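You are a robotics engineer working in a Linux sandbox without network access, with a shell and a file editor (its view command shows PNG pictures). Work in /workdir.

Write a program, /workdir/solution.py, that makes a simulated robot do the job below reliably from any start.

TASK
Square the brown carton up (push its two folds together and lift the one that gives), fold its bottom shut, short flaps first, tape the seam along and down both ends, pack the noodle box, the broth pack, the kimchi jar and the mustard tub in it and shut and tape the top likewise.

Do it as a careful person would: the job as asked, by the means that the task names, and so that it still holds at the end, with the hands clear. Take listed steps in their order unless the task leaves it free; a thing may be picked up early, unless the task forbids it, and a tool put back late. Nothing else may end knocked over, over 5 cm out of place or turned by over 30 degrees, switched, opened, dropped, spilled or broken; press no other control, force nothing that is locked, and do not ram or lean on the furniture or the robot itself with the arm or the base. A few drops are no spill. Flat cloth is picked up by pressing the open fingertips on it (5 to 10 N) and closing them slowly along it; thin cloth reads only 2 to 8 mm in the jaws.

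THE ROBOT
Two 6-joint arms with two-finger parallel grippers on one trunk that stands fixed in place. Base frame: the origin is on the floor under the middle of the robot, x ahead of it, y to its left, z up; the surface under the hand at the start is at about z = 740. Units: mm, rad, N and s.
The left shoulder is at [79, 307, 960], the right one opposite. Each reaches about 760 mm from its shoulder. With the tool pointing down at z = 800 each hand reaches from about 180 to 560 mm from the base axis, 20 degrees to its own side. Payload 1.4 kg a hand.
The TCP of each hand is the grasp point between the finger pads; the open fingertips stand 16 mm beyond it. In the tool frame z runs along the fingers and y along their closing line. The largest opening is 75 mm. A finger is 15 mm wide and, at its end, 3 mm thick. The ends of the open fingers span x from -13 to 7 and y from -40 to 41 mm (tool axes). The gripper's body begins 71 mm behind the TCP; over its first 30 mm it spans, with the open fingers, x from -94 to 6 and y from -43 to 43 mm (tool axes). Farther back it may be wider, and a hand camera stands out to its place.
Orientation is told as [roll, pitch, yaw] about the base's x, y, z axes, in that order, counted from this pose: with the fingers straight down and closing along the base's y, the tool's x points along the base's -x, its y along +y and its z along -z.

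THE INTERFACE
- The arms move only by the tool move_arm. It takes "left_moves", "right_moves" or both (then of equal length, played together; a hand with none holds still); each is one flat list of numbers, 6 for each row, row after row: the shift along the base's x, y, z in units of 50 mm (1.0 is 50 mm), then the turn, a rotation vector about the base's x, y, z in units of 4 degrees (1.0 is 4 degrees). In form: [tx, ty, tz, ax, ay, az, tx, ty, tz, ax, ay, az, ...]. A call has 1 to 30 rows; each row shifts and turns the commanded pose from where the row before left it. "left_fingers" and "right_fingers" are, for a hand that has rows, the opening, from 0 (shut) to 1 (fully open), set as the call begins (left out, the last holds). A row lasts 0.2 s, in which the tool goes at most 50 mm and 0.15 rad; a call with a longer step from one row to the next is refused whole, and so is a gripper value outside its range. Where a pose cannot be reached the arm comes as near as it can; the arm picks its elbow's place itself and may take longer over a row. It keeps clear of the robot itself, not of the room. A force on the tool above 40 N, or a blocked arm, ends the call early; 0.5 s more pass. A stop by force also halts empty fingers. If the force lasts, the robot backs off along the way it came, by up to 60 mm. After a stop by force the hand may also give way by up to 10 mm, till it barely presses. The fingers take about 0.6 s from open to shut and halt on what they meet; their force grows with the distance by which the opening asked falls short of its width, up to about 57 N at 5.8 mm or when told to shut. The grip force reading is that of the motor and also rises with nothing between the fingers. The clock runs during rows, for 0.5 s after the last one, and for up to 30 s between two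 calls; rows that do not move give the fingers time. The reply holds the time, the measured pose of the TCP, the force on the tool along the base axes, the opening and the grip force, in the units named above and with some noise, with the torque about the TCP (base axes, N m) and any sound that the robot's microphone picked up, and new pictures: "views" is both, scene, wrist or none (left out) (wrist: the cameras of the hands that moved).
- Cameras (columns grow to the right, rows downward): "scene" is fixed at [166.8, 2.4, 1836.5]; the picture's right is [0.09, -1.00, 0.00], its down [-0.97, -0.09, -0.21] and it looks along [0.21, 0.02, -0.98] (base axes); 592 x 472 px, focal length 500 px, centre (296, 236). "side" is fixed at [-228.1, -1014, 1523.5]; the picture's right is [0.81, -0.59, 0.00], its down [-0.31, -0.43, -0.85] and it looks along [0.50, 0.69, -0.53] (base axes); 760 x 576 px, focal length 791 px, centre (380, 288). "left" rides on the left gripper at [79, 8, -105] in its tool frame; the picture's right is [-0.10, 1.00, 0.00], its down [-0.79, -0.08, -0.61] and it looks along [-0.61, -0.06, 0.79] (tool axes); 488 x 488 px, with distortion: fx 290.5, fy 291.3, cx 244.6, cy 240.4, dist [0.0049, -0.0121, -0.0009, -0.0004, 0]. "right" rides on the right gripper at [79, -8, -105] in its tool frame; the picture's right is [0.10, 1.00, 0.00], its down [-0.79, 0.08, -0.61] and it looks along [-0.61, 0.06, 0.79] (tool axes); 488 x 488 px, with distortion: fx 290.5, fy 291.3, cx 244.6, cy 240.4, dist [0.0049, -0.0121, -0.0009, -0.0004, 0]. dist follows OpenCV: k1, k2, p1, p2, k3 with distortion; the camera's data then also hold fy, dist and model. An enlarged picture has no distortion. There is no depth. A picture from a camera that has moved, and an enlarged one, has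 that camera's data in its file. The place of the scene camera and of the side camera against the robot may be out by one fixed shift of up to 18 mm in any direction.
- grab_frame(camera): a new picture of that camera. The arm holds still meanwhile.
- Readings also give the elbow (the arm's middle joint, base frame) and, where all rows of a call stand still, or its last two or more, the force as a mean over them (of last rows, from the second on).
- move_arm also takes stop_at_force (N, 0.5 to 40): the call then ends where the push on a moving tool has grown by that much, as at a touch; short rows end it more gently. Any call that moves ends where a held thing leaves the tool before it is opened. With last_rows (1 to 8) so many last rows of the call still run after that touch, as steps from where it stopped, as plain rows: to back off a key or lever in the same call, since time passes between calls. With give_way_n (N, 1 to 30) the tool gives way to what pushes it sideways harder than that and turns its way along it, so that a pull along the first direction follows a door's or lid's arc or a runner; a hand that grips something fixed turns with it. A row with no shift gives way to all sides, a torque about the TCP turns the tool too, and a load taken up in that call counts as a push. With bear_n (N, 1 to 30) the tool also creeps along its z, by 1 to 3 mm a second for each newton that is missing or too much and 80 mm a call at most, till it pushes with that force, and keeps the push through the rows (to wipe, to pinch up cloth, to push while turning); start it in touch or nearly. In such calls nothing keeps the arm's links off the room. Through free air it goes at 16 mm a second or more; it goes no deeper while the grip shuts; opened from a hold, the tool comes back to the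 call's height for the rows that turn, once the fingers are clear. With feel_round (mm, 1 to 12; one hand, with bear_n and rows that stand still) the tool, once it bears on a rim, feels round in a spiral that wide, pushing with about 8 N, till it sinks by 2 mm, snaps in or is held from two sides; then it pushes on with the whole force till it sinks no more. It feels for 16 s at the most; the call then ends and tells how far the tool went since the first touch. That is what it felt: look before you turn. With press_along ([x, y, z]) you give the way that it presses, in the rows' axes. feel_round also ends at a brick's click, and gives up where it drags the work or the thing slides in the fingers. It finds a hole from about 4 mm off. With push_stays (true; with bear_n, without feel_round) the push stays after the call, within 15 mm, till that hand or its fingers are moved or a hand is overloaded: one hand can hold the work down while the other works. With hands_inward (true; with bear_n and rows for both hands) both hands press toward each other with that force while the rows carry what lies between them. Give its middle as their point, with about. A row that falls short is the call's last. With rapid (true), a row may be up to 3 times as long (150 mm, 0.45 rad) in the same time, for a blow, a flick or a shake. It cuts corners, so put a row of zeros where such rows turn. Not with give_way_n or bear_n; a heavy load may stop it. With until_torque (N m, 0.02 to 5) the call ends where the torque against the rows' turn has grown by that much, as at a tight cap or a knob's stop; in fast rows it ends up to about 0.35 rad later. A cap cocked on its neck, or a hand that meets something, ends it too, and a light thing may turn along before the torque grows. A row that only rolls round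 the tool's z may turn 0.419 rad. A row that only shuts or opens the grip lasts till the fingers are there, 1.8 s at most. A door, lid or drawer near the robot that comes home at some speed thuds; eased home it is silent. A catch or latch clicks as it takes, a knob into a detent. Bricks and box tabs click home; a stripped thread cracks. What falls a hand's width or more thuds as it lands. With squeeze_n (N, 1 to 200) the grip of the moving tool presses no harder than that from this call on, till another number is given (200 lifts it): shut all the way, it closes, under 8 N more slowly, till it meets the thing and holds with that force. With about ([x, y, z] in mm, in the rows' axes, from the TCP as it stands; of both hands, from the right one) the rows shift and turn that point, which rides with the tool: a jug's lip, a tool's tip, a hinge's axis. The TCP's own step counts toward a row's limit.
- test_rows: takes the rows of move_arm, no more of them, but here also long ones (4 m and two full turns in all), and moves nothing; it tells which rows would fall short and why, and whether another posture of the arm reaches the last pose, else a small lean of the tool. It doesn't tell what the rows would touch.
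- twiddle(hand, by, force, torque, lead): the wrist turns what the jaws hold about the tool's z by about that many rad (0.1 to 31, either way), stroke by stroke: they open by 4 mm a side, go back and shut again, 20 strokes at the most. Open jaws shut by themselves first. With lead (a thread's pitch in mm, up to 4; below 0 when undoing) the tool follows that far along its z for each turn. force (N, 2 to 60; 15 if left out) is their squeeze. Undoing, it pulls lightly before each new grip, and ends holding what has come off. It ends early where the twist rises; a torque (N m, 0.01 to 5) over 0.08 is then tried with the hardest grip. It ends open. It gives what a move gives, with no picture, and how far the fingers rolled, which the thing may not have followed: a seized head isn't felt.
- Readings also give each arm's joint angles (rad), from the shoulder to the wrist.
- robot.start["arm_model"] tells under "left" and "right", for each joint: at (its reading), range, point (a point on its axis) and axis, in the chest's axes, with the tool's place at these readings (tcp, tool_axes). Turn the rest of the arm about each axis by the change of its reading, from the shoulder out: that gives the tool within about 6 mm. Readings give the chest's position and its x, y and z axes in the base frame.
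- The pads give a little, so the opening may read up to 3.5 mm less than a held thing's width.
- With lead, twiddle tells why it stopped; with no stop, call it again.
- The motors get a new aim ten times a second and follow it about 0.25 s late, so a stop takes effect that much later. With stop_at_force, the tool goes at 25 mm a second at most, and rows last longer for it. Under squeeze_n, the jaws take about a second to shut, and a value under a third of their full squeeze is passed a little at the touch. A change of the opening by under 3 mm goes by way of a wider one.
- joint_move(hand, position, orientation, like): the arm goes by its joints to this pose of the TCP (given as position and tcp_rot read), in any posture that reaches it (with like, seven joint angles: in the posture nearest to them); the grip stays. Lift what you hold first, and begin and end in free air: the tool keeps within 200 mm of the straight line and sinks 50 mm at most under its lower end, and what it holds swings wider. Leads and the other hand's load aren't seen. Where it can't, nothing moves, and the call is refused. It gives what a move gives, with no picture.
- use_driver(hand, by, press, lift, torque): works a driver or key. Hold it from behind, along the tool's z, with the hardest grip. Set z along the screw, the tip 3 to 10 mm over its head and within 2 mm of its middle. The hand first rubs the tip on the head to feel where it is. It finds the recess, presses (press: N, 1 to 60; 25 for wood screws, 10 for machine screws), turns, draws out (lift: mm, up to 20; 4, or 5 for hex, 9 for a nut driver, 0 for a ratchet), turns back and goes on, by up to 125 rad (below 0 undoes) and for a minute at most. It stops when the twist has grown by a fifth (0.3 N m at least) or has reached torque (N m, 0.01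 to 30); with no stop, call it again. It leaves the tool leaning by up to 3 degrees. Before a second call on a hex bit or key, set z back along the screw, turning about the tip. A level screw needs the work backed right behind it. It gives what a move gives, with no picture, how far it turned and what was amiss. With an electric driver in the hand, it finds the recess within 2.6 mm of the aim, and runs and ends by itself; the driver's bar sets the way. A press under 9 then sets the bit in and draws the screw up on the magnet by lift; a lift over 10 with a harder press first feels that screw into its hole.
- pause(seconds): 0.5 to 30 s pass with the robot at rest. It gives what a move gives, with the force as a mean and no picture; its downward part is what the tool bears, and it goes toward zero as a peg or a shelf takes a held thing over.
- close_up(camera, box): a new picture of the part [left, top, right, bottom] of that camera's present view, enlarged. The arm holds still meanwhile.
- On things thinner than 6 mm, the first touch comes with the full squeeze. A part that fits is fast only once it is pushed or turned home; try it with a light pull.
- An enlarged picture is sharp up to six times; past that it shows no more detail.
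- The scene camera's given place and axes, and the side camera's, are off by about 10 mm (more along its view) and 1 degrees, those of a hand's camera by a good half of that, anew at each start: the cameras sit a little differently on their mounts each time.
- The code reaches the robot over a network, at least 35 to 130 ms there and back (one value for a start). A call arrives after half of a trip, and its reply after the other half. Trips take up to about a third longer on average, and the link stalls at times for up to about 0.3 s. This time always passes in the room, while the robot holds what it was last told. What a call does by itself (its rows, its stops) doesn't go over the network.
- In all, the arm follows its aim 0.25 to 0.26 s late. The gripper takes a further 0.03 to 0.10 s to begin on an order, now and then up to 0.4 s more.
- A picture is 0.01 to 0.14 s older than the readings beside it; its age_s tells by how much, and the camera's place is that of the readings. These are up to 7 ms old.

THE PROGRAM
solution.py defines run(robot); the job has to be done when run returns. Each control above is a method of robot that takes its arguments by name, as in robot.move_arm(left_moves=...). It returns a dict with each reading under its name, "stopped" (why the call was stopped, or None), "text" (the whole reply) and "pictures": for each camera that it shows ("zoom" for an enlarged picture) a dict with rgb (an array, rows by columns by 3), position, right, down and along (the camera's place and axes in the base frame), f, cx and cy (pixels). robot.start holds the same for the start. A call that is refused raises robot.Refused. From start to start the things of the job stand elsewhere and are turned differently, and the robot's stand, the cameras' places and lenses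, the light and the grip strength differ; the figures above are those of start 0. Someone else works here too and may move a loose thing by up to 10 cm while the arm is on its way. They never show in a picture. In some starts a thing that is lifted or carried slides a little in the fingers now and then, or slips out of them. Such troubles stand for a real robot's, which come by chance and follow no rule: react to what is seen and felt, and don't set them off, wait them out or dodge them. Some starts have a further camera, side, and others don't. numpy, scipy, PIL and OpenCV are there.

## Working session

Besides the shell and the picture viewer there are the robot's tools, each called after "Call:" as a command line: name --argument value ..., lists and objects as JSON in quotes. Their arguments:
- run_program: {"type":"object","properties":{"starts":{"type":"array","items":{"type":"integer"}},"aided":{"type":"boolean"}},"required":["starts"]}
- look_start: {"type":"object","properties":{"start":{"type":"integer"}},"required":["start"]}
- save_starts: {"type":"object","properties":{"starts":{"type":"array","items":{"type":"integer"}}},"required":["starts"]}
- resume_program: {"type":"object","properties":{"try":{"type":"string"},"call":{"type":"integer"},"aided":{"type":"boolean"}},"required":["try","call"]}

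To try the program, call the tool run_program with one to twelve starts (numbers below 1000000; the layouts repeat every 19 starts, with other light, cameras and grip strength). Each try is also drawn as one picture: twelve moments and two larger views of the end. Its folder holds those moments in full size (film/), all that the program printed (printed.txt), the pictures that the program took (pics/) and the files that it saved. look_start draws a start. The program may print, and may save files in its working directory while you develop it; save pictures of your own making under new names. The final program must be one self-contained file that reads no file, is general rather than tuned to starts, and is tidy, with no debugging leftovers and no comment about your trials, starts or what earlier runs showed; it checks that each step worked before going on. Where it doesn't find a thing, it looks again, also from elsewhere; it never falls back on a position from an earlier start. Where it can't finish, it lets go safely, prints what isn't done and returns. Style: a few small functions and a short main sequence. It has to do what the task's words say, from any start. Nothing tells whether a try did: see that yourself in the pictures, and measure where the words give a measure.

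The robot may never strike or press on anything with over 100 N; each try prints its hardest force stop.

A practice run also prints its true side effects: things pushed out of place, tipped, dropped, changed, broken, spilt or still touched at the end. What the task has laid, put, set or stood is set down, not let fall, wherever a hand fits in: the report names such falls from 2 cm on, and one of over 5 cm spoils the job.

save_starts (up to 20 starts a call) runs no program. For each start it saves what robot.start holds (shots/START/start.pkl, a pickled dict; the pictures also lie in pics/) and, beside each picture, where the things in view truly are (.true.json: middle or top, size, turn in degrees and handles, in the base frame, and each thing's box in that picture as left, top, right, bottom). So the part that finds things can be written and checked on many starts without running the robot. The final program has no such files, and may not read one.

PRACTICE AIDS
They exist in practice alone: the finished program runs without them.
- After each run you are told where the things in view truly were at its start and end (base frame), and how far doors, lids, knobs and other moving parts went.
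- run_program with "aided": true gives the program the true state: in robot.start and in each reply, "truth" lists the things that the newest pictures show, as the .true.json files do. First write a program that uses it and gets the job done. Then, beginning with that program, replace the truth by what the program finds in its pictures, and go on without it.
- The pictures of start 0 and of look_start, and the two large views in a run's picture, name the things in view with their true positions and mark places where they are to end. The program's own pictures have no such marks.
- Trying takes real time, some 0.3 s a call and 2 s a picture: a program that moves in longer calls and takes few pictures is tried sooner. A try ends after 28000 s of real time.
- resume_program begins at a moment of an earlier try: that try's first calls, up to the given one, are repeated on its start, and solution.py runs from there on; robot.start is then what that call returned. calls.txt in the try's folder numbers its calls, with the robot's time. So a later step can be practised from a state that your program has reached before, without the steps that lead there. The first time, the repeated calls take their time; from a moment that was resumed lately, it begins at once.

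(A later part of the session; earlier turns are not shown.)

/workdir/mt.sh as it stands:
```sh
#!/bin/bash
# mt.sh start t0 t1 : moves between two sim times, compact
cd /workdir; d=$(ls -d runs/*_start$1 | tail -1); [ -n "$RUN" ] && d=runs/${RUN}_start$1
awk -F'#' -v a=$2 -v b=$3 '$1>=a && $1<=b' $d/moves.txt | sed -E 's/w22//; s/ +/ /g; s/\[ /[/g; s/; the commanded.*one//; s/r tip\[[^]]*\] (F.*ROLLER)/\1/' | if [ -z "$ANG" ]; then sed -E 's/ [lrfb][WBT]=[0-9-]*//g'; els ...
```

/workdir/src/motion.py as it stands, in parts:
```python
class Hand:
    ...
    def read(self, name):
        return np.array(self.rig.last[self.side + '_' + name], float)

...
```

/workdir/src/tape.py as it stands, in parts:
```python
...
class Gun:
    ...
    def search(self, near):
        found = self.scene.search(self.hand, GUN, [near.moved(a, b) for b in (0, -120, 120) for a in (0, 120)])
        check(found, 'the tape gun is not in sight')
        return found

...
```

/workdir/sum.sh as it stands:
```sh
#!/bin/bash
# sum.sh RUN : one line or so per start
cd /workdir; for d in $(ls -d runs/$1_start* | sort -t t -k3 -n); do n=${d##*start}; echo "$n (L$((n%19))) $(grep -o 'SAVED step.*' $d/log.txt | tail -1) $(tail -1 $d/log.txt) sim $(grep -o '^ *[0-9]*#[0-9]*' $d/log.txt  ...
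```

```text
Mishap: there is no room for the noodle box
Mishap: there is no room for the noodle box
Mishap: there is no room for the noodle box
Mishap: there is no room for the noodle box
Mishap: it failed 6 times
Mishap: there is no room for the noodle box
Mishap: there is no room for the noodle box
Mishap: there is no room for the noodle box
Mishap: there is no room for the noodle box
Mishap: there is no room for the noodle box
Mishap: there is no room for the noodle box
Mishap: it failed 6 times
Mishap: there is no room for the noodle box
Mishap: there is no room for the noodle box
Mishap: there is no room for the noodle box
Mishap: there is no room for the noodle box
Mishap: there is no room for the noodle box
Mishap: there is no room for the noodle box
Mishap: it failed 6 times

start 47: the program ran to its end; ended at 1326 s after 608 calls; force stops 0; side effects: none; picture: runs/073_start47/film.png
truly, at the start (base frame, mm): brown carton middle [452.0, -174.0, 742.0], turned -90.0 degrees; noodle box middle [439.0, 121.0, 757.0], turned 1.0 degrees; brown carton inside top [402.0, -175.0, 818.0], turned -90.0 degrees; broth pack middle [373.0, 21.0, 772.0], turned -75.0 degrees; kimchi jar middle [485.0, -4.0, 770.0], turned -62.0 degrees; mustard tub middle [613.0, 77.0, 760.0], turned 56.0 degrees; tie ring middle [358.0, 435.0, 746.0], turned -45.0 degrees; brown carton front bottom flap middle [358.0, -175.0, 742.0], turned to 0.0 degrees (shut 90.0, open 0.0); brown carton back bottom flap middle [359.0, -325.0, 751.0], turned to 0.0 degrees (shut 90.0, open 0.0); brown carton left bottom flap middle [362.0, -140.0, 748.0], turned to 0.0 degrees (shut 90.0, open 0.0); brown carton back wall middle [453.0, -324.0, 751.0], turned to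 178.0 degrees (shut 90.0, open 0.0); brown carton left wall middle [452.0, -139.0, 748.0], turned to 2.0 degrees (shut 90.0, open 0.0); splash pan middle [375.0, 260.0, 749.0], turned -78.0 degrees; brown carton front top flap middle [546.0, -174.0, 742.0], turned to 0.0 degrees (shut 90.0, open 0.0); brown carton back top flap middle [547.0, -324.0, 751.0], turned to 0.0 degrees (shut 90.0, open 0.0); brown carton left top flap middle [542.0, -139.0, 748.0], turned to 0.0 degrees (shut 90.0, open 0.0)
truly, at the end (base frame, mm): brown carton middle [449.0, -115.0, 797.0], turned -40.0 degrees; noodle box middle [413.0, -151.0, 764.0], turned -41.0 degrees; brown carton inside top [400.0, -174.0, 748.0], turned -40.0 degrees; broth pack middle [376.0, -205.0, 775.0], turned -38.0 degrees; kimchi jar middle [423.0, -158.0, 811.0], turned -87.0 degrees; mustard tub middle [377.0, -205.0, 827.0], turned -52.0 degrees; tie ring middle [358.0, 435.0, 746.0], turned -45.0 degrees; red tape gun middle [426.0, -510.0, 769.0], turned 14.0 degrees; brown carton back wall middle [356.0, -237.0, 797.0], turned to 92.6 degrees (shut 90.0, open 0.0); splash pan middle [375.0, 260.0, 749.0], turned -78.0 degrees; brown carton back top flap middle [380.0, -208.0, 853.0], turned to 90.2 degrees (shut 90.0, open 0.0); kimchi pot middle [165.0, -895.0, 763.0], turned -90.0 degrees; pickled radish pot middle [255.0, -895.0, 763.0], turned -90.0 degrees
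truly, parts that move: brown carton front bottom flap turns from 90 (shut) to 0 (open) degrees: 0 at the start, -1.4 to 90.5 on the way, 90 at the end; brown carton back bottom flap turns from 90 (shut) to 0 (open) degrees: 0 at the start, -28 to 90.4 on the way, 90 at the end; brown carton left bottom flap turns from 90 (shut) to 0 (open) degrees: 0 at the start, 0 to 161 on the way, 89.7 at the end; brown carton back wall turns from 90 (shut) to 0 (open) degrees: 178 at the start, 45 to 178 on the way, 92.6 at the end; brown carton left wall turns from 90 (shut) to 0 (open) degrees: 2 at the start, 2 to 135 on the way, 87.4 at the end; brown carton front top flap turns from 90 (shut) to 0 (open) degrees: 0 at the start, -33.4 to 90.4 on the way, 90.4 at the end; brown carton back top flap turns from 90 (shut) to 0 (open) degrees: 0 at the start, -1.1 to 90.4 on the way, 90.2 at the end; brown carton left top flap turns from 90 (shut) to 0 (open) degrees: 0 at the start, -1 to 152.4 on the way, 91.9 at the end
Mishap: the long flaps would not shut
Mishap: the long flaps would not shut

start 48: the program ran to its end; ended at 1331 s after 628 calls; force stops 0; side effects: none; picture: runs/073_start48/film.png
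truly, at the start (base frame, mm): brown carton middle [450.0, -175.0, 742.0], turned -90.0 degrees; noodle box middle [395.0, 88.0, 757.0], turned 0.0 degrees; brown carton inside top [400.0, -175.0, 818.0], turned -90.0 degrees; broth pack middle [619.0, 63.0, 772.0], turned -35.0 degrees; kimchi jar middle [408.0, -4.0, 770.0], turned -122.0 degrees; mustard tub middle [546.0, 167.0, 760.0], turned 133.0 degrees; tie ring middle [358.0, 435.0, 746.0], turned -45.0 degrees; brown carton left bottom flap middle [360.0, -140.0, 748.0], turned to 0.0 degrees (shut 90.0, open 0.0); brown carton front bottom flap middle [356.0, -175.0, 742.0], turned to 0.0 degrees (shut 90.0, open 0.0); splash pan middle [375.0, 260.0, 749.0], turned -78.0 degrees; brown carton left wall middle [450.0, -140.0, 748.0], turned to 2.0 degrees (shut 90.0, open 0.0); brown carton back bottom flap middle [356.0, -325.0, 751.0], turned to 0.0 degrees (shut 90.0, open 0.0); cup washer foot middle [535.0, 385.0, 759.0], turned -90.0 degrees; brown carton back wall middle [450.0, -325.0, 751.0], turned to 178.0 degrees (shut 90.0, open 0.0); brown carton left top flap middle [540.0, -140.0, 748.0], turned to 0.0 degrees (shut 90.0, open 0.0); brown carton front top flap middle [544.0, -175.0, 742.0], turned to 0.0 degrees (shut 90.0, open 0.0)
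truly, at the end (base frame, mm): brown carton middle [437.0, -121.0, 797.0], turned -37.0 degrees; noodle box middle [395.0, -159.0, 764.0], turned -39.0 degrees; brown carton inside top [391.0, -182.0, 748.0], turned -37.0 degrees; broth pack middle [363.0, -214.0, 775.0], turned 143.0 degrees; kimchi jar middle [401.0, -163.0, 811.0], turned -140.0 degrees; mustard tub middle [370.0, -202.0, 827.0], turned 25.0 degrees; tie ring middle [358.0, 435.0, 746.0], turned -45.0 degrees; brown carton back wall middle [348.0, -246.0, 797.0], turned to 91.9 degrees (shut 90.0, open 0.0); red tape gun middle [453.0, -518.0, 769.0], turned 6.0 degrees; brown carton back top flap middle [371.0, -216.0, 853.0], turned to 90.2 degrees (shut 90.0, open 0.0); brown carton right top flap middle [450.0, -229.0, 847.0], turned to 93.5 degrees (shut 90.0, open 0.0); splash pan middle [375.0, 260.0, 749.0], turned -78.0 degrees; brown carton left top flap middle [335.0, -138.0, 845.0], turned to 96.8 degrees (shut 90.0, open 0.0)
truly, parts that move: brown carton left bottom flap turns from 90 (shut) to 0 (open) degrees: 0 at the start, 0 to 154.1 on the way, 89.7 at the end; brown carton front bottom flap turns from 90 (shut) to 0 (open) degrees: 0 at the start, -1.4 to 90.6 on the way, 90 at the end; brown carton left wall turns from 90 (shut) to 0 (open) degrees: 2 at the start, 2 to 135 on the way, 88.1 at the end; brown carton back bottom flap turns from 90 (shut) to 0 (open) degrees: 0 at the start, -28.9 to 90.6 on the way, 90 at the end; brown carton back wall turns from 90 (shut) to 0 (open) degrees: 178 at the start, 45 to 178 on the way, 91.9 at the end; brown carton left top flap turns from 90 (shut) to 0 (open) degrees: 0 at the start, -1.5 to 152.3 on the way, 96.8 at the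 end; brown carton front top flap turns from 90 (shut) to 0 (open) degrees: 0 at the start, -24.4 to 90.6 on the way, 90.6 at the end; brown carton back top flap turns from 90 (shut) to 0 (open) degrees: 0 at the start, -0.8 to 90.5 on the way, 90.2 at the end
Mishap: the noodle box is not where it was
Mishap: the tape tore

start 49: the program ran to its end; ended at 1031 s after 496 calls; force stops 0; side effects: none; picture: runs/073_start49/film.png
truly, at the start (base frame, mm): brown carton middle [315.0, -206.0, 742.0], turned -92.0 degrees; noodle box middle [350.0, 59.0, 757.0], turned -86.0 degrees; brown carton inside top [265.0, -204.0, 818.0], turned -92.0 degrees; broth pack middle [442.0, -8.0, 772.0], turned 45.0 degrees; kimchi jar middle [220.0, -1.0, 770.0], turned -58.0 degrees; mustard tub middle [429.0, 169.0, 760.0], turned -130.0 degrees; brown carton back wall middle [309.0, -356.0, 751.0], turned to 178.0 degrees (shut 90.0, open 0.0); brown carton back top flap middle [403.0, -360.0, 751.0], turned to 0.0 degrees (shut 90.0, open 0.0); brown carton right wall middle [308.0, -391.0, 744.0], turned to 2.0 degrees (shut 90.0, open 0.0); brown carton left wall middle [316.0, -171.0, 748.0], turned to 2.0 degrees (shut 90.0, open 0.0); brown carton back bottom flap middle [215.0, -352.0, 751.0], turned to 0.0 degrees (shut 90.0, open 0.0); brown carton right top flap middle [397.0, -395.0, 744.0], turned to -0.0 degrees (shut 90.0, open 0.0); brown carton front top flap middle [409.0, -210.0, 742.0], turned to 0.0 degrees (shut 90.0, open 0.0); brown carton left top flap middle [406.0, -175.0, 748.0], turned to 0.0 degrees (shut 90.0, open 0.0); brown carton right bottom flap middle [218.0, -388.0, 744.0], turned to -0.0 degrees (shut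 90.0, open 0.0); brown carton front bottom flap middle [221.0, -203.0, 742.0], turned to 0.0 degrees (shut 90.0, open 0.0)
truly, at the end (base frame, mm): brown carton middle [464.0, -102.0, 797.0], turned -41.0 degrees; noodle box middle [433.0, -145.0, 764.0], turned 139.0 degrees; brown carton inside top [413.0, -159.0, 748.0], turned -41.0 degrees; broth pack middle [389.0, -193.0, 775.0], turned -42.0 degrees; kimchi jar middle [430.0, -144.0, 811.0], turned 81.0 degrees; mustard tub middle [395.0, -186.0, 827.0], turned 118.0 degrees; tie ring middle [258.0, 435.0, 746.0], turned -45.0 degrees; red tape gun middle [394.0, -540.0, 769.0], turned 2.0 degrees; splash pan middle [275.0, 260.0, 749.0], turned -78.0 degrees; cup washer foot middle [435.0, 385.0, 759.0], turned -90.0 degrees; brown carton back wall middle [368.0, -221.0, 797.0], turned to 92.6 degrees (shut 90.0, open 0.0); brown carton back top flap middle [393.0, -193.0, 853.0], turned to 90.2 degrees (shut 90.0, open 0.0); pickled radish pot middle [155.0, -895.0, 763.0], turned -90.0 degrees
truly, parts that move: brown carton back wall turns from 90 (shut) to 0 (open) degrees: 178 at the start, 45 to 178 on the way, 92.6 at the end; brown carton back top flap turns from 90 (shut) to 0 (open) degrees: 0 at the start, -0.7 to 90.4 on the way, 90.2 at the end; brown carton right wall turns from 90 (shut) to 0 (open) degrees: 2 at the start, 2 to 135 on the way, 87.4 at the end; brown carton left wall turns from 90 (shut) to 0 (open) degrees: 2 at the start, 2 to 135 on the way, 87.4 at the end; brown carton back bottom flap turns from 90 (shut) to 0 (open) degrees: 0 at the start, -33.7 to 90.4 on the way, 90 at the end; brown carton right top flap turns from 90 (shut) to 0 (open) degrees: -0 at the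 start, -0.3 to 152.3 on the way, 91.8 at the end; brown carton front top flap turns from 90 (shut) to 0 (open) degrees: 0 at the start, -27.5 to 90.5 on the way, 90.5 at the end; brown carton left top flap turns from 90 (shut) to 0 (open) degrees: 0 at the start, 0 to 160.9 on the way, 97.1 at the end

start 50: the program ran to its end; ended at 921 s after 426 calls; force stops 0; side effects: none; picture: runs/073_start50/film.png
truly, at the start (base frame, mm): brown carton middle [523.0, -176.0, 742.0], turned -90.0 degrees; noodle box middle [423.0, 11.0, 757.0], turned -6.0 degrees; brown carton inside top [473.0, -177.0, 818.0], turned -90.0 degrees; broth pack middle [664.0, 64.0, 772.0], turned -131.0 degrees; kimchi jar middle [407.0, 102.0, 770.0], turned -3.0 degrees; mustard tub middle [571.0, 69.0, 760.0], turned -36.0 degrees; brown carton front bottom flap middle [429.0, -177.0, 742.0], turned to 0.0 degrees (shut 90.0, open 0.0); brown carton left bottom flap middle [433.0, -142.0, 748.0], turned to 0.0 degrees (shut 90.0, open 0.0); tie ring middle [408.0, 435.0, 746.0], turned -45.0 degrees; brown carton back bottom flap middle [430.0, -327.0, 751.0], turned to 0.0 degrees (shut 90.0, open 0.0); brown carton left wall middle [523.0, -141.0, 748.0], turned to 2.0 degrees (shut 90.0, open 0.0); splash pan middle [425.0, 260.0, 749.0], turned -78.0 degrees; brown carton back wall middle [524.0, -326.0, 751.0], turned to 178.0 degrees (shut 90.0, open 0.0); brown carton left top flap middle [613.0, -141.0, 748.0], turned to 0.0 degrees (shut 90.0, open 0.0); brown carton front top flap middle [617.0, -176.0, 742.0], turned to 0.0 degrees (shut 90.0, open 0.0); cup washer foot middle [585.0, 385.0, 759.0], turned -90.0 degrees
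truly, at the end (base frame, mm): brown carton middle [494.0, -153.0, 797.0], turned -95.0 degrees; noodle box middle [442.0, -151.0, 765.0], turned 84.0 degrees; brown carton inside top [416.0, -147.0, 749.0], turned -95.0 degrees; broth pack middle [664.0, 64.0, 772.0], turned -131.0 degrees; kimchi jar middle [332.0, 164.0, 770.0], turned -3.0 degrees; mustard tub middle [473.0, 151.0, 760.0], turned -35.0 degrees; tie ring middle [408.0, 435.0, 746.0], turned -45.0 degrees; brown carton right top flap middle [409.0, -262.0, 888.0], turned to -0.0 degrees (shut 90.0, open 0.0); red tape gun middle [484.0, -517.0, 769.0], turned 43.0 degrees; brown carton right wall middle [408.0, -261.0, 799.0], turned to 87.4 degrees (shut 90.0, open 0.0); brown carton back top flap middle [342.0, -147.0, 894.0], turned to 0.6 degrees (shut 90.0, open 0.0); splash pan middle [425.0, 260.0, 749.0], turned -78.0 degrees; kimchi pot middle [215.0, -895.0, 763.0], turned -90.0 degrees
truly, parts that move: brown carton front bottom flap turns from 90 (shut) to 0 (open) degrees: 0 at the start, -1.3 to 90.7 on the way, 89.9 at the end; brown carton left bottom flap turns from 90 (shut) to 0 (open) degrees: 0 at the start, -1.4 to 161.6 on the way, 89.7 at the end; brown carton back bottom flap turns from 90 (shut) to 0 (open) degrees: 0 at the start, -34.4 to 90.5 on the way, 89.1 at the end; brown carton left wall turns from 90 (shut) to 0 (open) degrees: 2 at the start, 2 to 135.1 on the way, 87.4 at the end; brown carton back wall turns from 90 (shut) to 0 (open) degrees: 178 at the start, 45 to 178 on the way, 92.6 at the end; brown carton left top flap turns from 90 (shut) to 0 (open) degrees: 0 at the start, 0 to 0.8 on the way, 0.6 at the end; brown carton front top flap turns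 from 90 (shut) to 0 (open) degrees: 0 at the start, -31.7 to 8.3 on the way, -6.5 at the end; brown carton back top flap turns from 90 (shut) to 0 (open) degrees: 0 at the start, -0.9 to 1.6 on the way, 0.6 at the end
Mishap: the broth pack is not where it was
Mishap: the broth pack is not where it was
Mishap: the broth pack is not where it was
Mishap: the broth pack is not where it was
Mishap: the broth pack is not where it was
Mishap: the broth pack is not where it was

start 51: the program ran to its end; ended at 856 s after 387 calls; force stops 0; side effects: none; picture: runs/073_start51/film.png
truly, at the start (base frame, mm): brown carton middle [449.0, -106.0, 742.0], turned -99.0 degrees; noodle box middle [390.0, 156.0, 757.0], turned 3.0 degrees; brown carton inside top [400.0, -99.0, 818.0], turned -99.0 degrees; broth pack middle [420.0, 87.0, 772.0], turned 168.0 degrees; kimchi jar middle [580.0, 58.0, 770.0], turned 4.0 degrees; mustard tub middle [569.0, 207.0, 760.0], turned 83.0 degrees; brown carton front bottom flap middle [356.0, -92.0, 742.0], turned to 0.0 degrees (shut 90.0, open 0.0); brown carton left bottom flap middle [365.0, -58.0, 748.0], turned to 0.0 degrees (shut 90.0, open 0.0); brown carton back bottom flap middle [333.0, -240.0, 751.0], turned to 0.0 degrees (shut 90.0, open 0.0); brown carton left wall middle [454.0, -72.0, 748.0], turned to 2.0 degrees (shut 90.0, open 0.0); brown carton right bottom flap middle [331.0, -275.0, 744.0], turned to -0.0 degrees (shut 90.0, open 0.0); brown carton back wall middle [425.0, -255.0, 751.0], turned to 178.0 degrees (shut 90.0, open 0.0); splash pan middle [375.0, 310.0, 749.0], turned -78.0 degrees; brown carton right wall middle [420.0, -289.0, 744.0], turned to 2.0 degrees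 (shut 90.0, open 0.0); brown carton left top flap middle [543.0, -86.0, 748.0], turned to 0.0 degrees (shut 90.0, open 0.0); brown carton front top flap middle [541.0, -121.0, 742.0], turned to 0.0 degrees (shut 90.0, open 0.0)
truly, at the end (base frame, mm): brown carton middle [478.0, -166.0, 797.0], turned -91.0 degrees; noodle box middle [428.0, -161.0, 764.0], turned 89.0 degrees; brown carton inside top [401.0, -165.0, 748.0], turned -91.0 degrees; broth pack middle [359.0, -163.0, 776.0], turned -89.0 degrees; kimchi jar middle [398.0, -27.0, 770.0], turned -27.0 degrees; mustard tub middle [569.0, 207.0, 760.0], turned 83.0 degrees; tie ring middle [358.0, 485.0, 746.0], turned -45.0 degrees; brown carton right top flap middle [400.0, -280.0, 887.0], turned to -0.0 degrees (shut 90.0, open 0.0); kimchi pot middle [165.0, -845.0, 763.0], turned -90.0 degrees; brown carton right wall middle [400.0, -280.0, 797.0], turned to 87.4 degrees (shut 90.0, open 0.0); splash pan middle [375.0, 310.0, 749.0], turned -78.0 degrees; brown carton back top flap middle [324.0, -171.0, 891.0], turned to -0.8 degrees (shut 90.0, open 0.0); pickled radish pot middle [255.0, -845.0, 763.0], turned -90.0 degrees; red tape gun middle [471.0, -458.0, 769.0], turned 46.0 degrees; bean sprout pot middle [345.0, -845.0, 763.0], turned -90.0 degrees
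truly, parts that move: brown carton front bottom flap turns from 90 (shut) to 0 (open) degrees: 0 at the start, -1.5 to 90.5 on the way, 90.3 at the end; brown carton left bottom flap turns from 90 (shut) to 0 (open) degrees: 0 at the start, 0 to 158.5 on the way, 90 at the end; brown carton back bottom flap turns from 90 (shut) to 0 (open) degrees: 0 at the start, -30.5 to 90.5 on the way, 90.2 at the end; brown carton left wall turns from 90 (shut) to 0 (open) degrees: 2 at the start, 2 to 135 on the way, 87.4 at the end; brown carton right bottom flap turns from 90 (shut) to 0 (open) degrees: -0 at the start, -0 to 160.8 on the way, 90 at the end; brown carton back wall turns from 90 (shut) to 0 (open) degrees: 178 at the start, 45 to 178 on the way, 92.6 at the end; brown carton right wall turns from 90 (shut) to 0 (open) degrees: 2 at the start, 2 to 135 on the way, 87.4 at the end; brown carton left top flap turns from 90 (shut) to 0 (open) degrees: 0 at the start, -1.5 to 0 on the way, -1.4 at the end
Mishap: stopped in row 22 (right hand): the held thing left the tool; the commanded pose is now the measured one
Mishap: the kimchi jar is not where it was
Mishap: the kimchi jar is not where it was
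Mishap: the kimchi jar is not where it was
Mishap: the kimchi jar is not where it was
Mishap: the kimchi jar is not where it was

start 52: the program ran to its end; ended at 1578 s after 738 calls; force stops 5, the hardest at 43 N; side effects: none; picture: runs/073_start52/film.png
truly, at the start (base frame, mm): brown carton middle [421.0, -81.0, 742.0], turned -80.0 degrees; noodle box middle [388.0, 186.0, 757.0], turned -2.0 degrees; brown carton inside top [373.0, -90.0, 818.0], turned -80.0 degrees; broth pack middle [364.0, 107.0, 772.0], turned -45.0 degrees; kimchi jar middle [534.0, 184.0, 770.0], turned -59.0 degrees; mustard tub middle [548.0, 276.0, 760.0], turned -20.0 degrees; brown carton left bottom flap middle [327.0, -62.0, 748.0], turned to 0.0 degrees (shut 90.0, open 0.0); brown carton front bottom flap middle [329.0, -97.0, 742.0], turned to 0.0 degrees (shut 90.0, open 0.0); brown carton left wall middle [416.0, -47.0, 748.0], turned to 2.0 degrees (shut 90.0, open 0.0); tie ring middle [358.0, 535.0, 746.0], turned -45.0 degrees; brown carton back bottom flap middle [354.0, -245.0, 751.0], turned to 0.0 degrees (shut 90.0, open 0.0); splash pan middle [375.0, 360.0, 749.0], turned -78.0 degrees; brown carton back wall middle [447.0, -229.0, 751.0], turned to 178.0 degrees (shut 90.0, open 0.0); brown carton right bottom flap middle [364.0, -279.0, 744.0], turned to -0.0 degrees (shut 90.0, open 0.0); brown carton left top flap middle [504.0, -32.0, 748.0], turned to 0.0 degrees (shut 90.0, open 0.0); brown carton front top flap middle [514.0, -66.0, 742.0], turned to 0.0 degrees (shut 90.0, open 0.0)
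truly, at the end (base frame, mm): brown carton middle [459.0, -95.0, 797.0], turned -43.0 degrees; noodle box middle [421.0, -135.0, 764.0], turned -43.0 degrees; brown carton inside top [406.0, -151.0, 748.0], turned -43.0 degrees; broth pack middle [378.0, -187.0, 775.0], turned 140.0 degrees; kimchi jar middle [422.0, -135.0, 811.0], turned -80.0 degrees; mustard tub middle [384.0, -178.0, 827.0], turned -133.0 degrees; tie ring middle [358.0, 535.0, 746.0], turned -45.0 degrees; splash pan middle [375.0, 360.0, 749.0], turned -78.0 degrees; kimchi pot middle [165.0, -795.0, 763.0], turned -90.0 degrees; pickled radish pot middle [255.0, -795.0, 763.0], turned -90.0 degrees; bean sprout pot middle [345.0, -795.0, 763.0], turned -90.0 degrees; brown carton back wall middle [358.0, -211.0, 797.0], turned to 92.4 degrees (shut 90.0, open 0.0); red tape gun middle [505.0, -474.0, 769.0], turned 44.0 degrees; brown carton back top flap middle [384.0, -183.0, 853.0], turned to 90.5 degrees (shut 90.0, open 0.0); cup washer foot middle [535.0, 485.0, 759.0], turned -90.0 degrees; black bean pot middle [165.0, -885.0, 763.0], turned -90.0 degrees
truly, parts that move: brown carton left bottom flap turns from 90 (shut) to 0 (open) degrees: 0 at the start, -0.7 to 161.6 on the way, 89.7 at the end; brown carton front bottom flap turns from 90 (shut) to 0 (open) degrees: 0 at the start, -1.3 to 90.9 on the way, 90 at the end; brown carton left wall turns from 90 (shut) to 0 (open) degrees: 2 at the start, 2 to 135.1 on the way, 87.6 at the end; brown carton back bottom flap turns from 90 (shut) to 0 (open) degrees: 0 at the start, -33.1 to 90.5 on the way, 90 at the end; brown carton back wall turns from 90 (shut) to 0 (open) degrees: 178 at the start, 45 to 178 on the way,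 92.4 at the end; brown carton right bottom flap turns from 90 (shut) to 0 (open) degrees: -0 at the start, -0 to 160.2 on the way, 89.7 at the end; brown carton left top flap turns from 90 (shut) to 0 (open) degrees: 0 at the start, -0.8 to 161.1 on the way, 97.1 at the end; brown carton front top flap turns from 90 (shut) to 0 (open) degrees: 0 at the start, -39.6 to 90.5 on the way, 90.4 at the end
Mishap: the broth pack is not where it was
Mishap: the tape tore
Mishap: stopped in row 9 (left hand): the force on the tool passed its limit at 43 N (the readings are from after the stop); the commanded pose is now the measured one
Mishap: stopped in row 9 (left hand): the force on the tool passed its limit at 42 N (the readings are from after the stop); the commanded pose is now the measured one
Mishap: stopped in row 10 (left hand): the force on the tool passed its limit at 43 N (the readings are from after the stop); the commanded pose is now the measured one
Mishap: stopped in row 10 (left hand): the force on the tool passed its limit at 41 N (the readings are from after the stop); the commanded pose is now the measured one
Mishap: stopped in row 9 (left hand): the force on the tool passed its limit at 42 N (the readings are from after the stop); the commanded pose is now the measured one

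start 57: the program ran to its end; ended at 907 s after 391 calls; force stops 1, the hardest at 40 N; side effects: none; picture: runs/073_start57/film.png
truly, at the start (base frame, mm): noodle box middle [392.0, 62.0, 757.0], turned -1.0 degrees; brown carton inside top [400.0, -180.0, 818.0], turned -107.0 degrees; broth pack middle [307.0, -72.0, 772.0], turned 24.0 degrees; kimchi jar middle [460.0, -22.0, 770.0], turned -100.0 degrees; mustard tub middle [569.0, -18.0, 760.0], turned 170.0 degrees; tie ring middle [358.0, 385.0, 746.0], turned -45.0 degrees; brown carton back bottom flap middle [314.0, -310.0, 751.0], turned to 0.0 degrees (shut 90.0, open 0.0); brown carton right bottom flap middle [307.0, -345.0, 744.0], turned to -0.0 degrees (shut 90.0, open 0.0); brown carton back wall middle [403.0, -338.0, 751.0], turned to 178.0 degrees (shut 90.0, open 0.0); brown carton front bottom flap middle [358.0, -167.0, 742.0], turned to 0.0 degrees (shut 90.0, open 0.0); brown carton left bottom flap middle [372.0, -135.0, 748.0], turned to 0.0 degrees (shut 90.0, open 0.0); brown carton right wall middle [393.0, -372.0, 744.0], turned to 2.0 degrees (shut 90.0, open 0.0); splash pan middle [375.0, 210.0, 749.0], turned -78.0 degrees; brown carton left wall middle [458.0, -162.0, 748.0], turned to 2.0 degrees (shut 90.0, open 0.0); cup washer foot middle [535.0, 335.0, 759.0], turned -90.0 degrees; brown carton back top flap middle [493.0, -366.0, 751.0], turned to 0.0 degrees (shut 90.0, open 0.0)
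truly, at the end (base frame, mm): brown carton middle [546.0, -346.0, 895.0], turned -46.0 degrees; noodle box middle [380.0, 86.0, 757.0], turned -4.0 degrees; brown carton inside top [581.0, -311.0, 819.0], turned -46.0 degrees; broth pack middle [545.0, 93.0, 772.0], turned 25.0 degrees; kimchi jar middle [570.0, 182.0, 770.0], turned -85.0 degrees; mustard tub middle [498.0, 146.0, 760.0], turned 169.0 degrees; brown carton front top flap middle [478.0, -411.0, 893.0], turned to 3.6 degrees (shut 90.0, open 0.0); brown carton left top flap middle [401.0, -326.0, 818.0], turned to 1.3 degrees (shut 90.0, open 0.0); tie ring middle [358.0, 385.0, 746.0], turned -45.0 degrees; red tape gun middle [458.0, -576.0, 769.0], turned 29.0 degrees; brown carton back top flap middle [473.0, -406.0, 742.0], turned to 0.9 degrees (shut 90.0, open 0.0); brown carton right top flap middle [556.0, -486.0, 819.0], turned to 1.2 degrees (shut 90.0, open 0.0); brown carton left wall middle [465.0, -263.0, 819.0], turned to 92.4 degrees (shut 90.0, open 0.0)
truly, parts that move: brown carton back bottom flap turns from 90 (shut) to 0 (open) degrees: 0 at the start, -30.9 to 90.5 on the way, 90.1 at the end; brown carton right bottom flap turns from 90 (shut) to 0 (open) degrees: -0 at the start, -0 to 158.4 on the way, 93.3 at the end; brown carton back wall turns from 90 (shut) to 0 (open) degrees: 178 at the start, 45 to 178 on the way, 87.6 at the end; brown carton front bottom flap turns from 90 (shut) to 0 (open) degrees: 0 at the start, -1.5 to 90.6 on the way, 90.3 at the end; brown carton left bottom flap turns from 90 (shut) to 0 (open) degrees: 0 at the start, 0 to 161.1 on the way, 95.2 at the end; brown carton right wall turns from 90 (shut) to 0 (open) degrees: 2 at the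 start, 2 to 135.1 on the way, 92.4 at the end; brown carton left wall turns from 90 (shut) to 0 (open) degrees: 2 at the start, 2 to 135.1 on the way, 92.4 at the end; brown carton back top flap turns from 90 (shut) to 0 (open) degrees: 0 at the start, -0.8 to 5.3 on the way, 0.9 at the end
Mishap: stopped in row 3 (left hand): the force on the tool passed its limit at 40 N (the readings are from after the stop); the commanded pose is now the measured one
```

```bash
cd /workdir && cp -r src old/src_073; W=170 ./sum.sh 073 | awk 'NR<=200' | uniq | head -70
```

```text
44 (L6) SAVED step 15 real time 1574 sim 1114#521
45 (L7) SAVED step 15 real time 1956 sim 1335#666
     758#352 pack mustard tub FAILED Failed stopped in row 10 (left hand): the held thing left the tool; the commanded pose is now the measured one
     1048#492 down_last_end  FAILED Failed the tape tore
     1124#531 tape 115.50 9 FAILED Failed stopped in row 1 (right hand): the held thing left the tool; the commanded pose is now the measured one
     1300#642 seize ([25  0 27],R) FAILED Failed the tape gun is not where it was
46 (L8) SAVED step 1 real time 459 sim 280#111
      54#27 plan_move noodle box FAILED Failed there is no room for the noodle box
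      91#39 square_up  FAILED Failed it failed 6 times
      93#41 plan_move noodle box FAILED Failed there is no room for the noodle box
     129#53 square_up  FAILED Failed it failed 6 times
     131#55 plan_move noodle box FAILED Failed there is no room for the noodle box
     167#67 square_up  FAILED Failed it failed 6 times
     168#69 plan_move noodle box FAILED Failed there is no room for the noodle box
     204#81 square_up  FAILED Failed it failed 6 times
     206#83 plan_move noodle box FAILED Failed there is no room for the noodle box
     242#95 square_up  FAILED Failed it failed 6 times
     244#97 plan_move noodle box FAILED Failed there is no room for the noodle box
     278#109 square_up  FAILED Failed it failed 6 times
47 (L9) SAVED step 15 real time 1912 sim 1326#608
     371#151 hold_both_flaps l F(404,-161,927|144) FAILED Failed the long flaps would not shut
48 (L10) SAVED step 15 real time 2039 sim 1331#628
      36#16 pick_up l noodle box (0.00,[ 0  0 15],R) 875 FAILED Failed the noodle box is not where it was
     1124#508 stick ((0,0,-19.00,50),(0,0,-28.67,50),(0,0,-38.33,50),(0,0,-48.00,50)) [-1 -0 -0] 6 2 FAILED Failed the tape tore
49 (L11) SAVED step 15 real time 1484 sim 1031#496
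50 (L12) SAVED step 8 real time 1285 sim 921#425
     695#324 plan_move noodle box FAILED Failed there is no room for the noodle box
     812#373 pick_up l broth pack (4.00,[ 0  0 37],R) 875 FAILED Failed the broth pack is not where it was
51 (L13) SAVED step 9 real time 1153 sim 856#386
     738#334 pack kimchi jar FAILED Failed stopped in row 22 (right hand): the held thing left the tool; the commanded pose is now the measured one
     760#343 pick_up l kimchi jar (5.00,[ 0  0 31],R) 875 FAILED Failed the kimchi jar is not where it was
52 (L14) SAVED step 13 real time 2280 sim 1578#737
      33#16 pick_up l broth pack (0.00,[ 0  0 45],R) 875 FAILED Failed the broth pack is not where it was
     1029#487 down_last_end  FAILED Failed the tape tore
     1125#530 hold_both_flaps l F(406,-161,856|139) FAILED Failed stopped in row 9 (left hand): the force on the tool passed its limit at 43 N (the readings are from afte
     1240#581 hold_both_flaps l F(402,-159,856|139) FAILED Failed stopped in row 9 (left hand): the force on the tool passed its limit at 42 N (the readings are from afte
     1333#624 hold_both_flaps l F(401,-160,856|139) FAILED Failed stopped in row 10 (left hand): the force on the tool passed its limit at 43 N (the readings are from aft
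     1426#667 hold_both_flaps l F(402,-158,856|139) FAILED Failed stopped in row 10 (left hand): the force on the tool passed its limit at 41 N (the readings are from aft
     1542#718 hold_both_flaps l F(401,-159,856|138) FAILED Failed stopped in row 9 (left hand): the force on the tool passed its limit at 42 N (the readings are from afte
57 (L0) SAVED step 6 real time 1233 sim 906#390
     699#305 stand_up 115.50 FAILED Failed stopped in row 3 (left hand): the force on the tool passed its limit at 40 N (the readings are from after the stop); the comman
```

```bash
cd /workdir && export RUN=073; W=150 ./mt.sh 45 1030 1049; echo; W=150 ./mt.sh 48 1100 1125; echo;  W=150 ./mt.sh 52 1010 1030
```

```text
1030#479 roll F[0 -1 1] ROLLER[-13 0 14] heard: rip 
1032#480 roll F[-0 -1 4] ROLLER[1 0 14] heard: rip 
1033#481 roll F[-0 -1 4] ROLLER[15 1 13] heard: rip 
1034#482 roll F[2 -0 4] ROLLER[28 2 13] 
1035#483 roll F[0 -0 1] ROLLER[41 1 12] heard: rip 
1036#484 roll F[1 -1 3] ROLLER[55 1 11] heard: rip 
1040#485 lay_strip l tip[438 -169 854] F[-3 3 29] w41 BOX[457 -99 797 138]
1041#486 roll F[2 1 3] ROLLER[67 1 11] 
1042#487 roll F[0 -1 2] ROLLER[82 1 11] heard: rip 
1043#488 roll F[1 -1 2] ROLLER[96 -0 10] heard: rip BOX[457 -100 797 138]
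1043#489 gauge F[-1 0 -1] ROLLER[94 -0 12] 
1046#490 go F[0 0 -3] ROLLER[143 1 -21] 
1047#491 bear F[-3 3 -3] ROLLER[133 -2 -22] heard: snap, rip BOX[457 -100 797 138]
1048#492 roll F[-3 2 -4] ROLLER[132 1 -20] 

1100#490 change_hold l tip[445 -117 897] F[1 -0 -0] w41 BOX[395 -183 797 143]
1101#491 roll F[2 -1 3] ROLLER[-61 -0 14] heard: rip 
1102#492 roll F[1 -1 3] ROLLER[-44 -0 14] heard: rip 
1103#493 roll F[2 -0 2] ROLLER[-28 1 14] heard: rip 
1104#494 roll F[1 -1 4] ROLLER[-12 2 14] 
1106#495 roll F[2 -1 3] ROLLER[-2 -0 14] heard: rip BOX[395 -183 797 143]
1107#496 roll F[1 -1 3] ROLLER[15 1 14] heard: rip 
1108#497 roll F[0 -1 3] ROLLER[30 1 13] heard: rip 
1109#498 roll F[-0 -0 2] ROLLER[42 0 12] 
1111#499 roll F[0 -0 4] ROLLER[57 1 11] heard: rip 
1114#500 lay_strip l tip[435 -176 851] F[1 -3 23] w40 BOX[440 -120 797 143]
1115#501 roll F[2 -0 3] ROLLER[64 2 11] 
1116#502 roll F[1 -1 2] ROLLER[79 0 10] heard: rip 
1118#503 roll F[1 -1 3] ROLLER[95 1 10] heard: rip BOX[440 -120 797 143]
1118#504 gauge F[-1 -1 -1] ROLLER[93 -0 11] 
1121#505 go F[1 0 -4] ROLLER[143 0 -23] BOX[440 -120 797 143]
1122#506 bear F[-3 3 -4] ROLLER[134 -3 -23] 
1123#507 roll F[-2 1 -4] ROLLER[133 0 -20] 
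1124#508 roll F[-6 4 -4] ROLLER[131 2 -19] heard: snap, rip 

1010#473 roll F[1 -1 1] ROLLER[-30 -0 17] 
1011#474 roll F[1 -1 0] ROLLER[-13 0 16] heard: rip 
1012#475 roll F[1 -1 3] ROLLER[1 1 16] heard: rip BOX[408 -159 797 139]
1013#476 roll F[0 1 0] ROLLER[14 1 15] heard: rip 
1015#477 roll F[0 0 3] ROLLER[29 1 14] BOX[408 -159 797 139]
1016#478 roll F[0 -0 3] ROLLER[41 1 13] heard: rip 
1017#479 roll F[0 -1 3] ROLLER[55 1 12] heard: rip 
1020#480 lay_strip l tip[443 -154 859] F[-3 2 34] w41 
1021#481 roll F[1 -0 2] ROLLER[65 1 11] 
1022#482 roll F[-0 -2 1] ROLLER[80 -1 11] heard: rip 
1023#483 roll F[1 -1 2] ROLLER[96 -1 11] heard: rip 
1024#484 gauge F[-1 -1 -3] ROLLER[95 -1 12] 
1027#485 go F[0 -1 -3] ROLLER[144 1 -20] 
1028#486 bear F[-3 3 -4] ROLLER[135 -5 -22] heard: snap, rip 
1029#487 roll F[-3 2 -5] ROLLER[134 1 -20] 
```

```bash
cd /workdir && cat > tools/last_end.py <<'EOF'
import sys, re, glob
for d in sorted(glob.glob('/workdir/runs/%s_start*' % sys.argv[1])):
    L = open(d + '/moves.txt').read().split('\n')
    for i, l in enumerate(L):
        if ' lay_strip l ' in l:
            out = []
            for m in L[i + 1:i + 22]:
                r = re.search(r'ROLLER\[(.*?)\]', m)
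                if not r or ' withdraw ' in m: break
                a, b, z = map(float, r[1].split()); h = re.search(r'heard: ([a-z, ]*)', m)
                t = re.search(r' T\[(.*?)\]', m)
                name = m.split()[1]
                s = ''.join(w[0].upper() for w in h[1].replace(',', ' ').split()) if h else ''
                out.append(('%s%d' % (name[0] if name != 'roll' else '', a if z > 0 else z)) + s + ('(%s)' % ','.join(t[1].split()) if t and len(sys.argv) > 2 else ''))
            print(d[-7:], l.split('#')[0], ' '.join(out))
EOF
python3 tools/last_end.py 073; echo; python3 tools/last_end.py 071
```

```text
start44 392 68R 81R 97 g98R g-19 b-18R -17R -19 -28 -38R -48 -48 -48 -47S g126
start44 1041 66R 81R 95 g94 g-22 b-19 -18 -18R -28 -38R -47 -47 -49 -48S g125
start45 408 66R 80 96R g94 g-22 b-20 -19 -18R -27 -38 -48R -48 -48 -45S g129
start45 1040 67 82R 96R g94 g-21 b-22SR -20 g132
start45 1245 66R 82R 97 g95 g-19 b-19 -20R -20 -28 -38 -47R -49 -48 -47S g122
start47 516 67 81R 96R g96 g-20 b-15 b-19 -18R -18 -29 -39R -48 -49 -48S g111
start47 1252 68R 80R 95R g95 g-23 b-15 b-18 -18R -17 -29 -38R -48 -48 -48 -48S g116
start48 452 66R 80 97R g97 g-20 b-19 -17 -17R -27 -38 -49 -48 g-22 -12 -22R -30 -38 -49R -49 -47 -47S
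start48 1114 64 79R 95R g93 g-23 b-23 -20 -19SR g132
start48 1254 65 80R 93R g92 g-22 b-25 -19 -19R -27 -37 -48R -48 -47 -47S g136
start49 420 65R 79 96R g97 g-21 b-18 -17R -18 -27 -38 -48R -48 -47 -46S g125
start49 938 66 78R 97R g96 g-21 b-22 -17 -17R -28 -38R -49 -49 -48 -47S g134
start50 387 66R 81R 97 g96 g-21 b-19 -17R -18 -28 -38R -49 -50 -47 -45S g123
start51 398 66R 80R 95R g95 g-20 b-18 -17R -17 -29 -38R -49 -49 -49S g116
start52 377 65R 81R 96 g95 g-22 b-17 b-19 -19R -18 -27 -39R -48 -48 -48 -45S g120
start52 1020 65 80R 96R g95 g-20 b-22SR -20 g132
start57 489 66R 81R 97 g96 g-20 b-19 -18R -19 -28 -38R -48 -48 -47S g123

start21 500 67 82R 95R g95 g-14 b-11 b-16 -14R -12 -22R -34R -43 -54 -56 -55S g111
start21 1046 66R 83R 97R g97 g-15 b-14 b-17 -14R -12 -23R -33 -43R -56SR g116S
start25 354 66R 82R 95 g93 g-18 b-15R -12 -11 -23R -34 -43R -53 -54 -53S g127
start28 378 67 80R 96R g97 g-16 b-11 b-13 b-16 -12 -11R -23 -33 -43R -54 -55 -55S g112
start28 1106 66 81R 97R g99 g-14 b-14 b-16 -13 -12R -23 -34R -44 -54SR g113S
start28 1240 67R 80R 96R g98 g-16 b-13 b-16 -12 -11R -22 -34R -44 -53SR g118S
start28 1376 67R 82 94R g95 g-15 b-12 b-14 -13 -12R -24 -33R -44 -56SR g106S
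start29 376 65R 81 96R g95 g-16 b-18 -15 -13R -22 -33 -44R -53 -53 -51S g128
start29 1006 65 83R 96R g95 g-17 b-20 -15R -13 -22R -33 -43R -54 -54 -52S g136
start32 389 66 81R 96R g95 g-15 b-12 b-15 -13R -11 -22R -32 -44R -54 -55 -53S g116
start32 1277 66 82R 96R g97 g-13 b-14 b-17 -14R -12 -22R -33 -43R -54SR g113S
start32 1414 67 82R 96R g96 g-10 b-14R b-17 -15 -12 -24R -33 -44R -54SR g109S
start33 424 65 82R 97R g97 g-18 b-11 b-14 -11R -11 -23 -34 -44 -54 g-15 -10 -23R -33 -44R -54 -55 -53S
start34 373 67R 80 95R g94 g-17 b-16 -13 -12R -22 -32 -43R -54 -53S g126
start35 496 65 82R 95R g94 g-17 b-19 -13 -13R -21R -33 -43R -54 -54 -53S g135
start35 1206 64 80R 96R g95 g-16 b-21SR -15 -13R -22R -33 -44R -54 g137S
start38 465 66R 81 96R g95 g-18 b-16 -14 -13R -23R -33 -43R -53 -53S g123
start39 437 66R 82R 98R g99
start39 585 0 -1R -2R g0 g-17 b-19R -15 -13 -22 -32 -43 -54 g-15 102R g104
start39 726 65 80R 0R g92 g-17 b-19 -15 -14 -21 -33 -43 -54 g-15 -9R -24R -34 -44R -55 -54 -53S g137
start39 1872 -3R -3R -4 g-2 g-15R b-24 -15 -12 -20 -32R -44 -54R -54 -53S g144
start43 574 65R 81 94R g92 g-16 b-17R -14 -12 -22R -33 -43R -54 -54 -53S g127
```

```bash
cd /workdir && grep -h "hold_both_flaps" runs/073_start*/moves.txt | grep -v "w75.*F\[-*[01] -*[01] -*[012]\]" | awk '{print}' | sed -E 's/ +/ /g; s/hold_both_flaps l //; s/BOX.*//' | awk 'NR%1==0' | cut -c1-75 | paste - - - | head -40; export RUN=073; ANG=1 W=170 ./mt.sh 47 355 380
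```

```text
337#142 tip[ 381 -103 1038] F[-0 1 1] w75 	340#143 tip[ 376 -100 936] F[-0 3 9] w75 	342#144 tip[371 -97 921] F[-0 2 21] w41 
984#434 tip[ 388 -101 966] F[-0 2 0] w75 	987#435 tip[385 -97 863] F[ 0 0 11] w75 	990#436 tip[380 -91 848] F[-2 4 23] w41 
354#150 tip[ 387 -146 1036] F[ 2 -2 2] w74 	357#151 tip[ 386 -147 943] F[-3 3 19] w74 	360#152 tip[ 380 -149 930] F[-4 0 28] w41 
985#444 tip[ 391 -148 965] F[-2 2 -0] w75 	988#445 tip[ 390 -147 869] F[-2 3 16] w74 	990#446 tip[ 384 -148 856] F[-4 2 31] w42 
1190#566 tip[ 394 -152 967] F[ 1 -2 2] w75 	1193#567 tip[ 383 -144 867] F[-5 8 24] w74 	1196#568 tip[ 378 -147 855] F[-8 6 35] w42 
366#149 tip[ 390 -149 1037] F[ 2 -2 1] w75 	368#150 tip[ 376 -133 919] F[ 1 -2 1] w75 	371#151 tip[ 373 -123 912] F[ 1 -1 28] w44 
460#192 tip[ 383 -155 1037] F[-1 3 -2] w75 	463#193 tip[ 382 -158 940] F[-1 0 13] w74 	465#194 tip[ 378 -155 927] F[-2 2 26] w42 
1101#476 tip[ 398 -146 966] F[-0 1 -0] w75 	1104#477 tip[ 385 -131 849] F[ 0 1 -1] w75 	1106#478 tip[ 381 -120 839] F[-0 -1 28] w50 
1194#519 tip[ 382 -159 968] F[ 1 -1 0] w75 	1197#520 tip[ 381 -162 872] F[-1 1 12] w74 	1200#521 tip[ 378 -156 854] F[-0 1 23] w42 
395#164 tip[ 386 -156 1044] F[-2 3 -0] w75 	398#165 tip[ 379 -150 936] F[ 0 -1 10] w75 	401#166 tip[ 374 -146 919] F[-1 2 22] w40 
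1056#459 tip[ 387 -160 965] F[-1 3 -0] w75 	1059#460 tip[ 380 -154 862] F[-0 -0 10] w75 	1062#461 tip[ 375 -149 848] F[-2 4 23] w41 
1194#541 tip[ 384 -162 965] F[-1 2 -1] w75 	1197#542 tip[ 367 -149 855] F[-2 5 15] w74 	1200#543 tip[ 360 -154 844] F[-5 3 24] w41 
366#157 tip[ 385 -153 1038] F[-2 2 -1] w75 	369#158 tip[ 384 -151 942] F[-2 0 14] w74 	372#159 tip[ 378 -152 928] F[-3 2 29] w42 
883#401 tip[ 387 -147 964] F[ 1 -1 -0] w74 	886#402 tip[ 385 -145 868] F[-1 3 16] w74 	888#403 tip[ 378 -147 854] F[-3 1 28] w42 
334#143 tip[ 400 -136 1042] F[ 0 -1 1] w75 	337#144 tip[ 400 -133 944] F[-2 1 16] w74 	340#145 tip[ 396 -132 930] F[-1 2 25] w42 
340#141 tip[ 385 -151 1037] F[-0 -0 0] w75 	344#142 tip[ 385 -155 941] F[-1 0 13] w74 	346#143 tip[ 381 -151 924] F[-0 1 23] w42 
322#141 tip[ 394 -144 1037] F[ 1 -3 1] w74 	325#142 tip[ 393 -144 948] F[-4 5 22] w74 	328#143 tip[ 386 -149 936] F[-5 4 34] w41 
964#438 tip[ 389 -145 967] F[-0 2 -1] w75 	967#439 tip[ 388 -144 876] F[-4 5 24] w75 	970#440 tip[ 378 -149 862] F[-3 4 34] w41 
1120#528 tip[ 392 -147 963] F[-1 2 -1] w75 	1122#529 tip[ 382 -142 870] F[-4 8 26] w75 	1125#530 tip[ 379 -158 878] F[-3 4 12] w41 stopped in row 9 (left hand): th
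1235#579 tip[ 387 -146 966] F[ 0 -1 0] w75 	1238#580 tip[ 376 -141 870] F[-5 9 26] w74 	1240#581 tip[ 374 -158 878] F[-3 2 10] w41 stopped in row 9 (left hand): th
1328#622 tip[ 385 -146 965] F[-1 2 -1] w75 	1331#623 tip[ 377 -139 869] F[-4 9 28] w75 	1333#624 tip[ 374 -155 878] F[-2 2 14] w45 stopped in row 10 (left hand): t
1420#665 tip[ 384 -146 966] F[-2 2 -1] w75 	1423#666 tip[ 375 -140 870] F[-4 9 26] w75 	1426#667 tip[ 374 -157 878] F[-2 4 12] w42 stopped in row 10 (left hand): t
1537#716 tip[ 385 -148 963] F[ 0 -2 0] w75 	1540#717 tip[ 374 -143 868] F[-6 10 29] w74 	1542#718 tip[ 372 -160 878] F[-3 4 12] w41 stopped in row 9 (left hand): th
433#175 tip[ 386 -153 1037] F[-2 4 -3] w75 	436#176 tip[ 384 -150 939] F[-1 0 12] w74 	439#177 tip[ 379 -148 925] F[-2 3 25] w41 
360#148 _traced_play F[0 1 -5] ROLLER[-58 192 100] BOX[357 -224 871 143] lW=87 lB=97 rB=92 fB=39 bB=48
360#148 tape F[0 1 -5] ROLLER[-58 192 100] 
366#149 hold_both_flaps l tip[390 -149 1037] F[2 -2 1] w75 
368#150 hold_both_flaps l tip[376 -133 919] F[1 -2 1] w75 BOX[338 -249 871 147] lW=87 lB=107 rB=92 fB=43 bB=48
371#151 hold_both_flaps l tip[373 -123 912] F[1 -1 28] w44 BOX[330 -248 876 144] lW=88 lB=104 rB=91 fB=42 bB=41
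372#152 go F[-0 1 -5] ROLLER[-52 192 99] 
374#153 relax l tip[379 -123 922] F[-3 2 12] w43 BOX[330 -247 878 144] lW=88 lB=105 rB=91 fB=42 bB=43
375#154 tape l tip[380 -125 1004] F[-2 3 -1] w75 BOX[321 -246 871 141] lW=88 lB=97 rB=91 fB=42 bB=44
380#155 tape l tip[180 534 1007] F[0 0 1] w75 
```

```bash
cd /workdir && for d in runs/073_start*; do echo -n "${d##*t}: "; grep -B1 "fold_long_flaps" $d/log.txt | grep find_carton | sed -E 's/.*misfit[ 0-9.]*//; s/TRUE.*//; s/[lr]W=[0-9]* //g' | tr '\n' '|'; echo; done; export RUN=073; grep -n "fold_long" runs/073_start47/log.txt; ANG=1 W=200 ./mt.sh 47 240 300 | grep -v _traced | tail -12
```

```text
44: rB=97||
45: rB=96 fB=51 bB=50|rT=96 bT=51|
46: 
47: rB=92 fB=39|rT=92 bT=36|
48: rB=92 fB=51|rT=94 bT=51|
49: rB=94 fB=51|rT=92 bT=51|
50: rB=96 fB=51|
51: rB=97 fB=44|
52: rB=97 fB=50|rB=90 rT=96 bT=49|
57: rB=95 fB=51|
34:294#115 fold_long_flaps 187.00 -> None 
171:1045#453 fold_long_flaps 115.50 -> None 
254#100 squeeze l tip[406 -28 900] F[0 -1 -0] w0 | r tip[394 -314 903] F[-2 2 0] w0 BOX[397 -168 871 88] rW=87 lW=87 lB=97 rB=94 bB=-6
255#101 swivel l tip[405 -8 1016] F[-1 1 -1] w0 | r tip[395 -329 1015] F[-2 1 -1] w0 
260#102 look l tip[181 535 1005] F[-0 -0 1] w0 | r tip[178 -534 1006] F[0 -0 1] w0 BOX[320 -162 871 88] rW=87 rB=94
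265#104 fold_long_flaps l tip[508 -18 1000] F[-1 1 -1] w0 | r tip[289 -167 1045] F[-0 -2 -1] w75 BOX[397 -168 871 88] rW=87 lW=87 lB=97 rB=94 bB=-6
267#105 g r tip[293 -167 983] F[0 0 -0] w75 | l tip[496 -140 946] F[2 -1 0] w0 
271#106 g r tip[375 -164 941] F[1 0 8] w75 | l tip[482 -139 944] F[1 -0 -1] w0 BOX[400 -170 871 92] rW=87 lW=87 lB=97 rB=92 fB=71
277#108 g r tip[300 -167 1006] F[-0 -0 -1] w75 | l tip[495 -139 1006] F[1 -0 1] w0 BOX[400 -170 871 92] rW=87 lW=87 lB=97 rB=92 fB=39
278#109 g l tip[500 -170 985] F[1 -1 -0] w0 | r tip[300 -165 909] F[-1 -1 -1] w75 
282#110 g l tip[428 -168 937] F[2 0 8] w0 | r tip[314 -167 907] F[-1 0 1] w75 BOX[393 -166 871 92] rW=89 lW=89 lB=97 rB=92 fB=39 bB=86
288#112 g l tip[496 -169 1009] F[-3 2 -1] w0 | r tip[299 -167 1006] F[-1 -0 -1] w75 BOX[393 -166 871 92] rW=89 lW=89 lB=97 rB=92 fB=39 bB=48
289#113 fold_long_flaps l tip[482 -68 1037] F[3 -1 1] w0 | r tip[315 -168 1070] F[1 -1 -2] w75 
294#114 look l tip[178 534 1008] F[1 0 0] w0 | r tip[180 -534 1005] F[0 0 -0] w75 BOX[316 -168 871 92] rW=89 rB=92 fB=39
```

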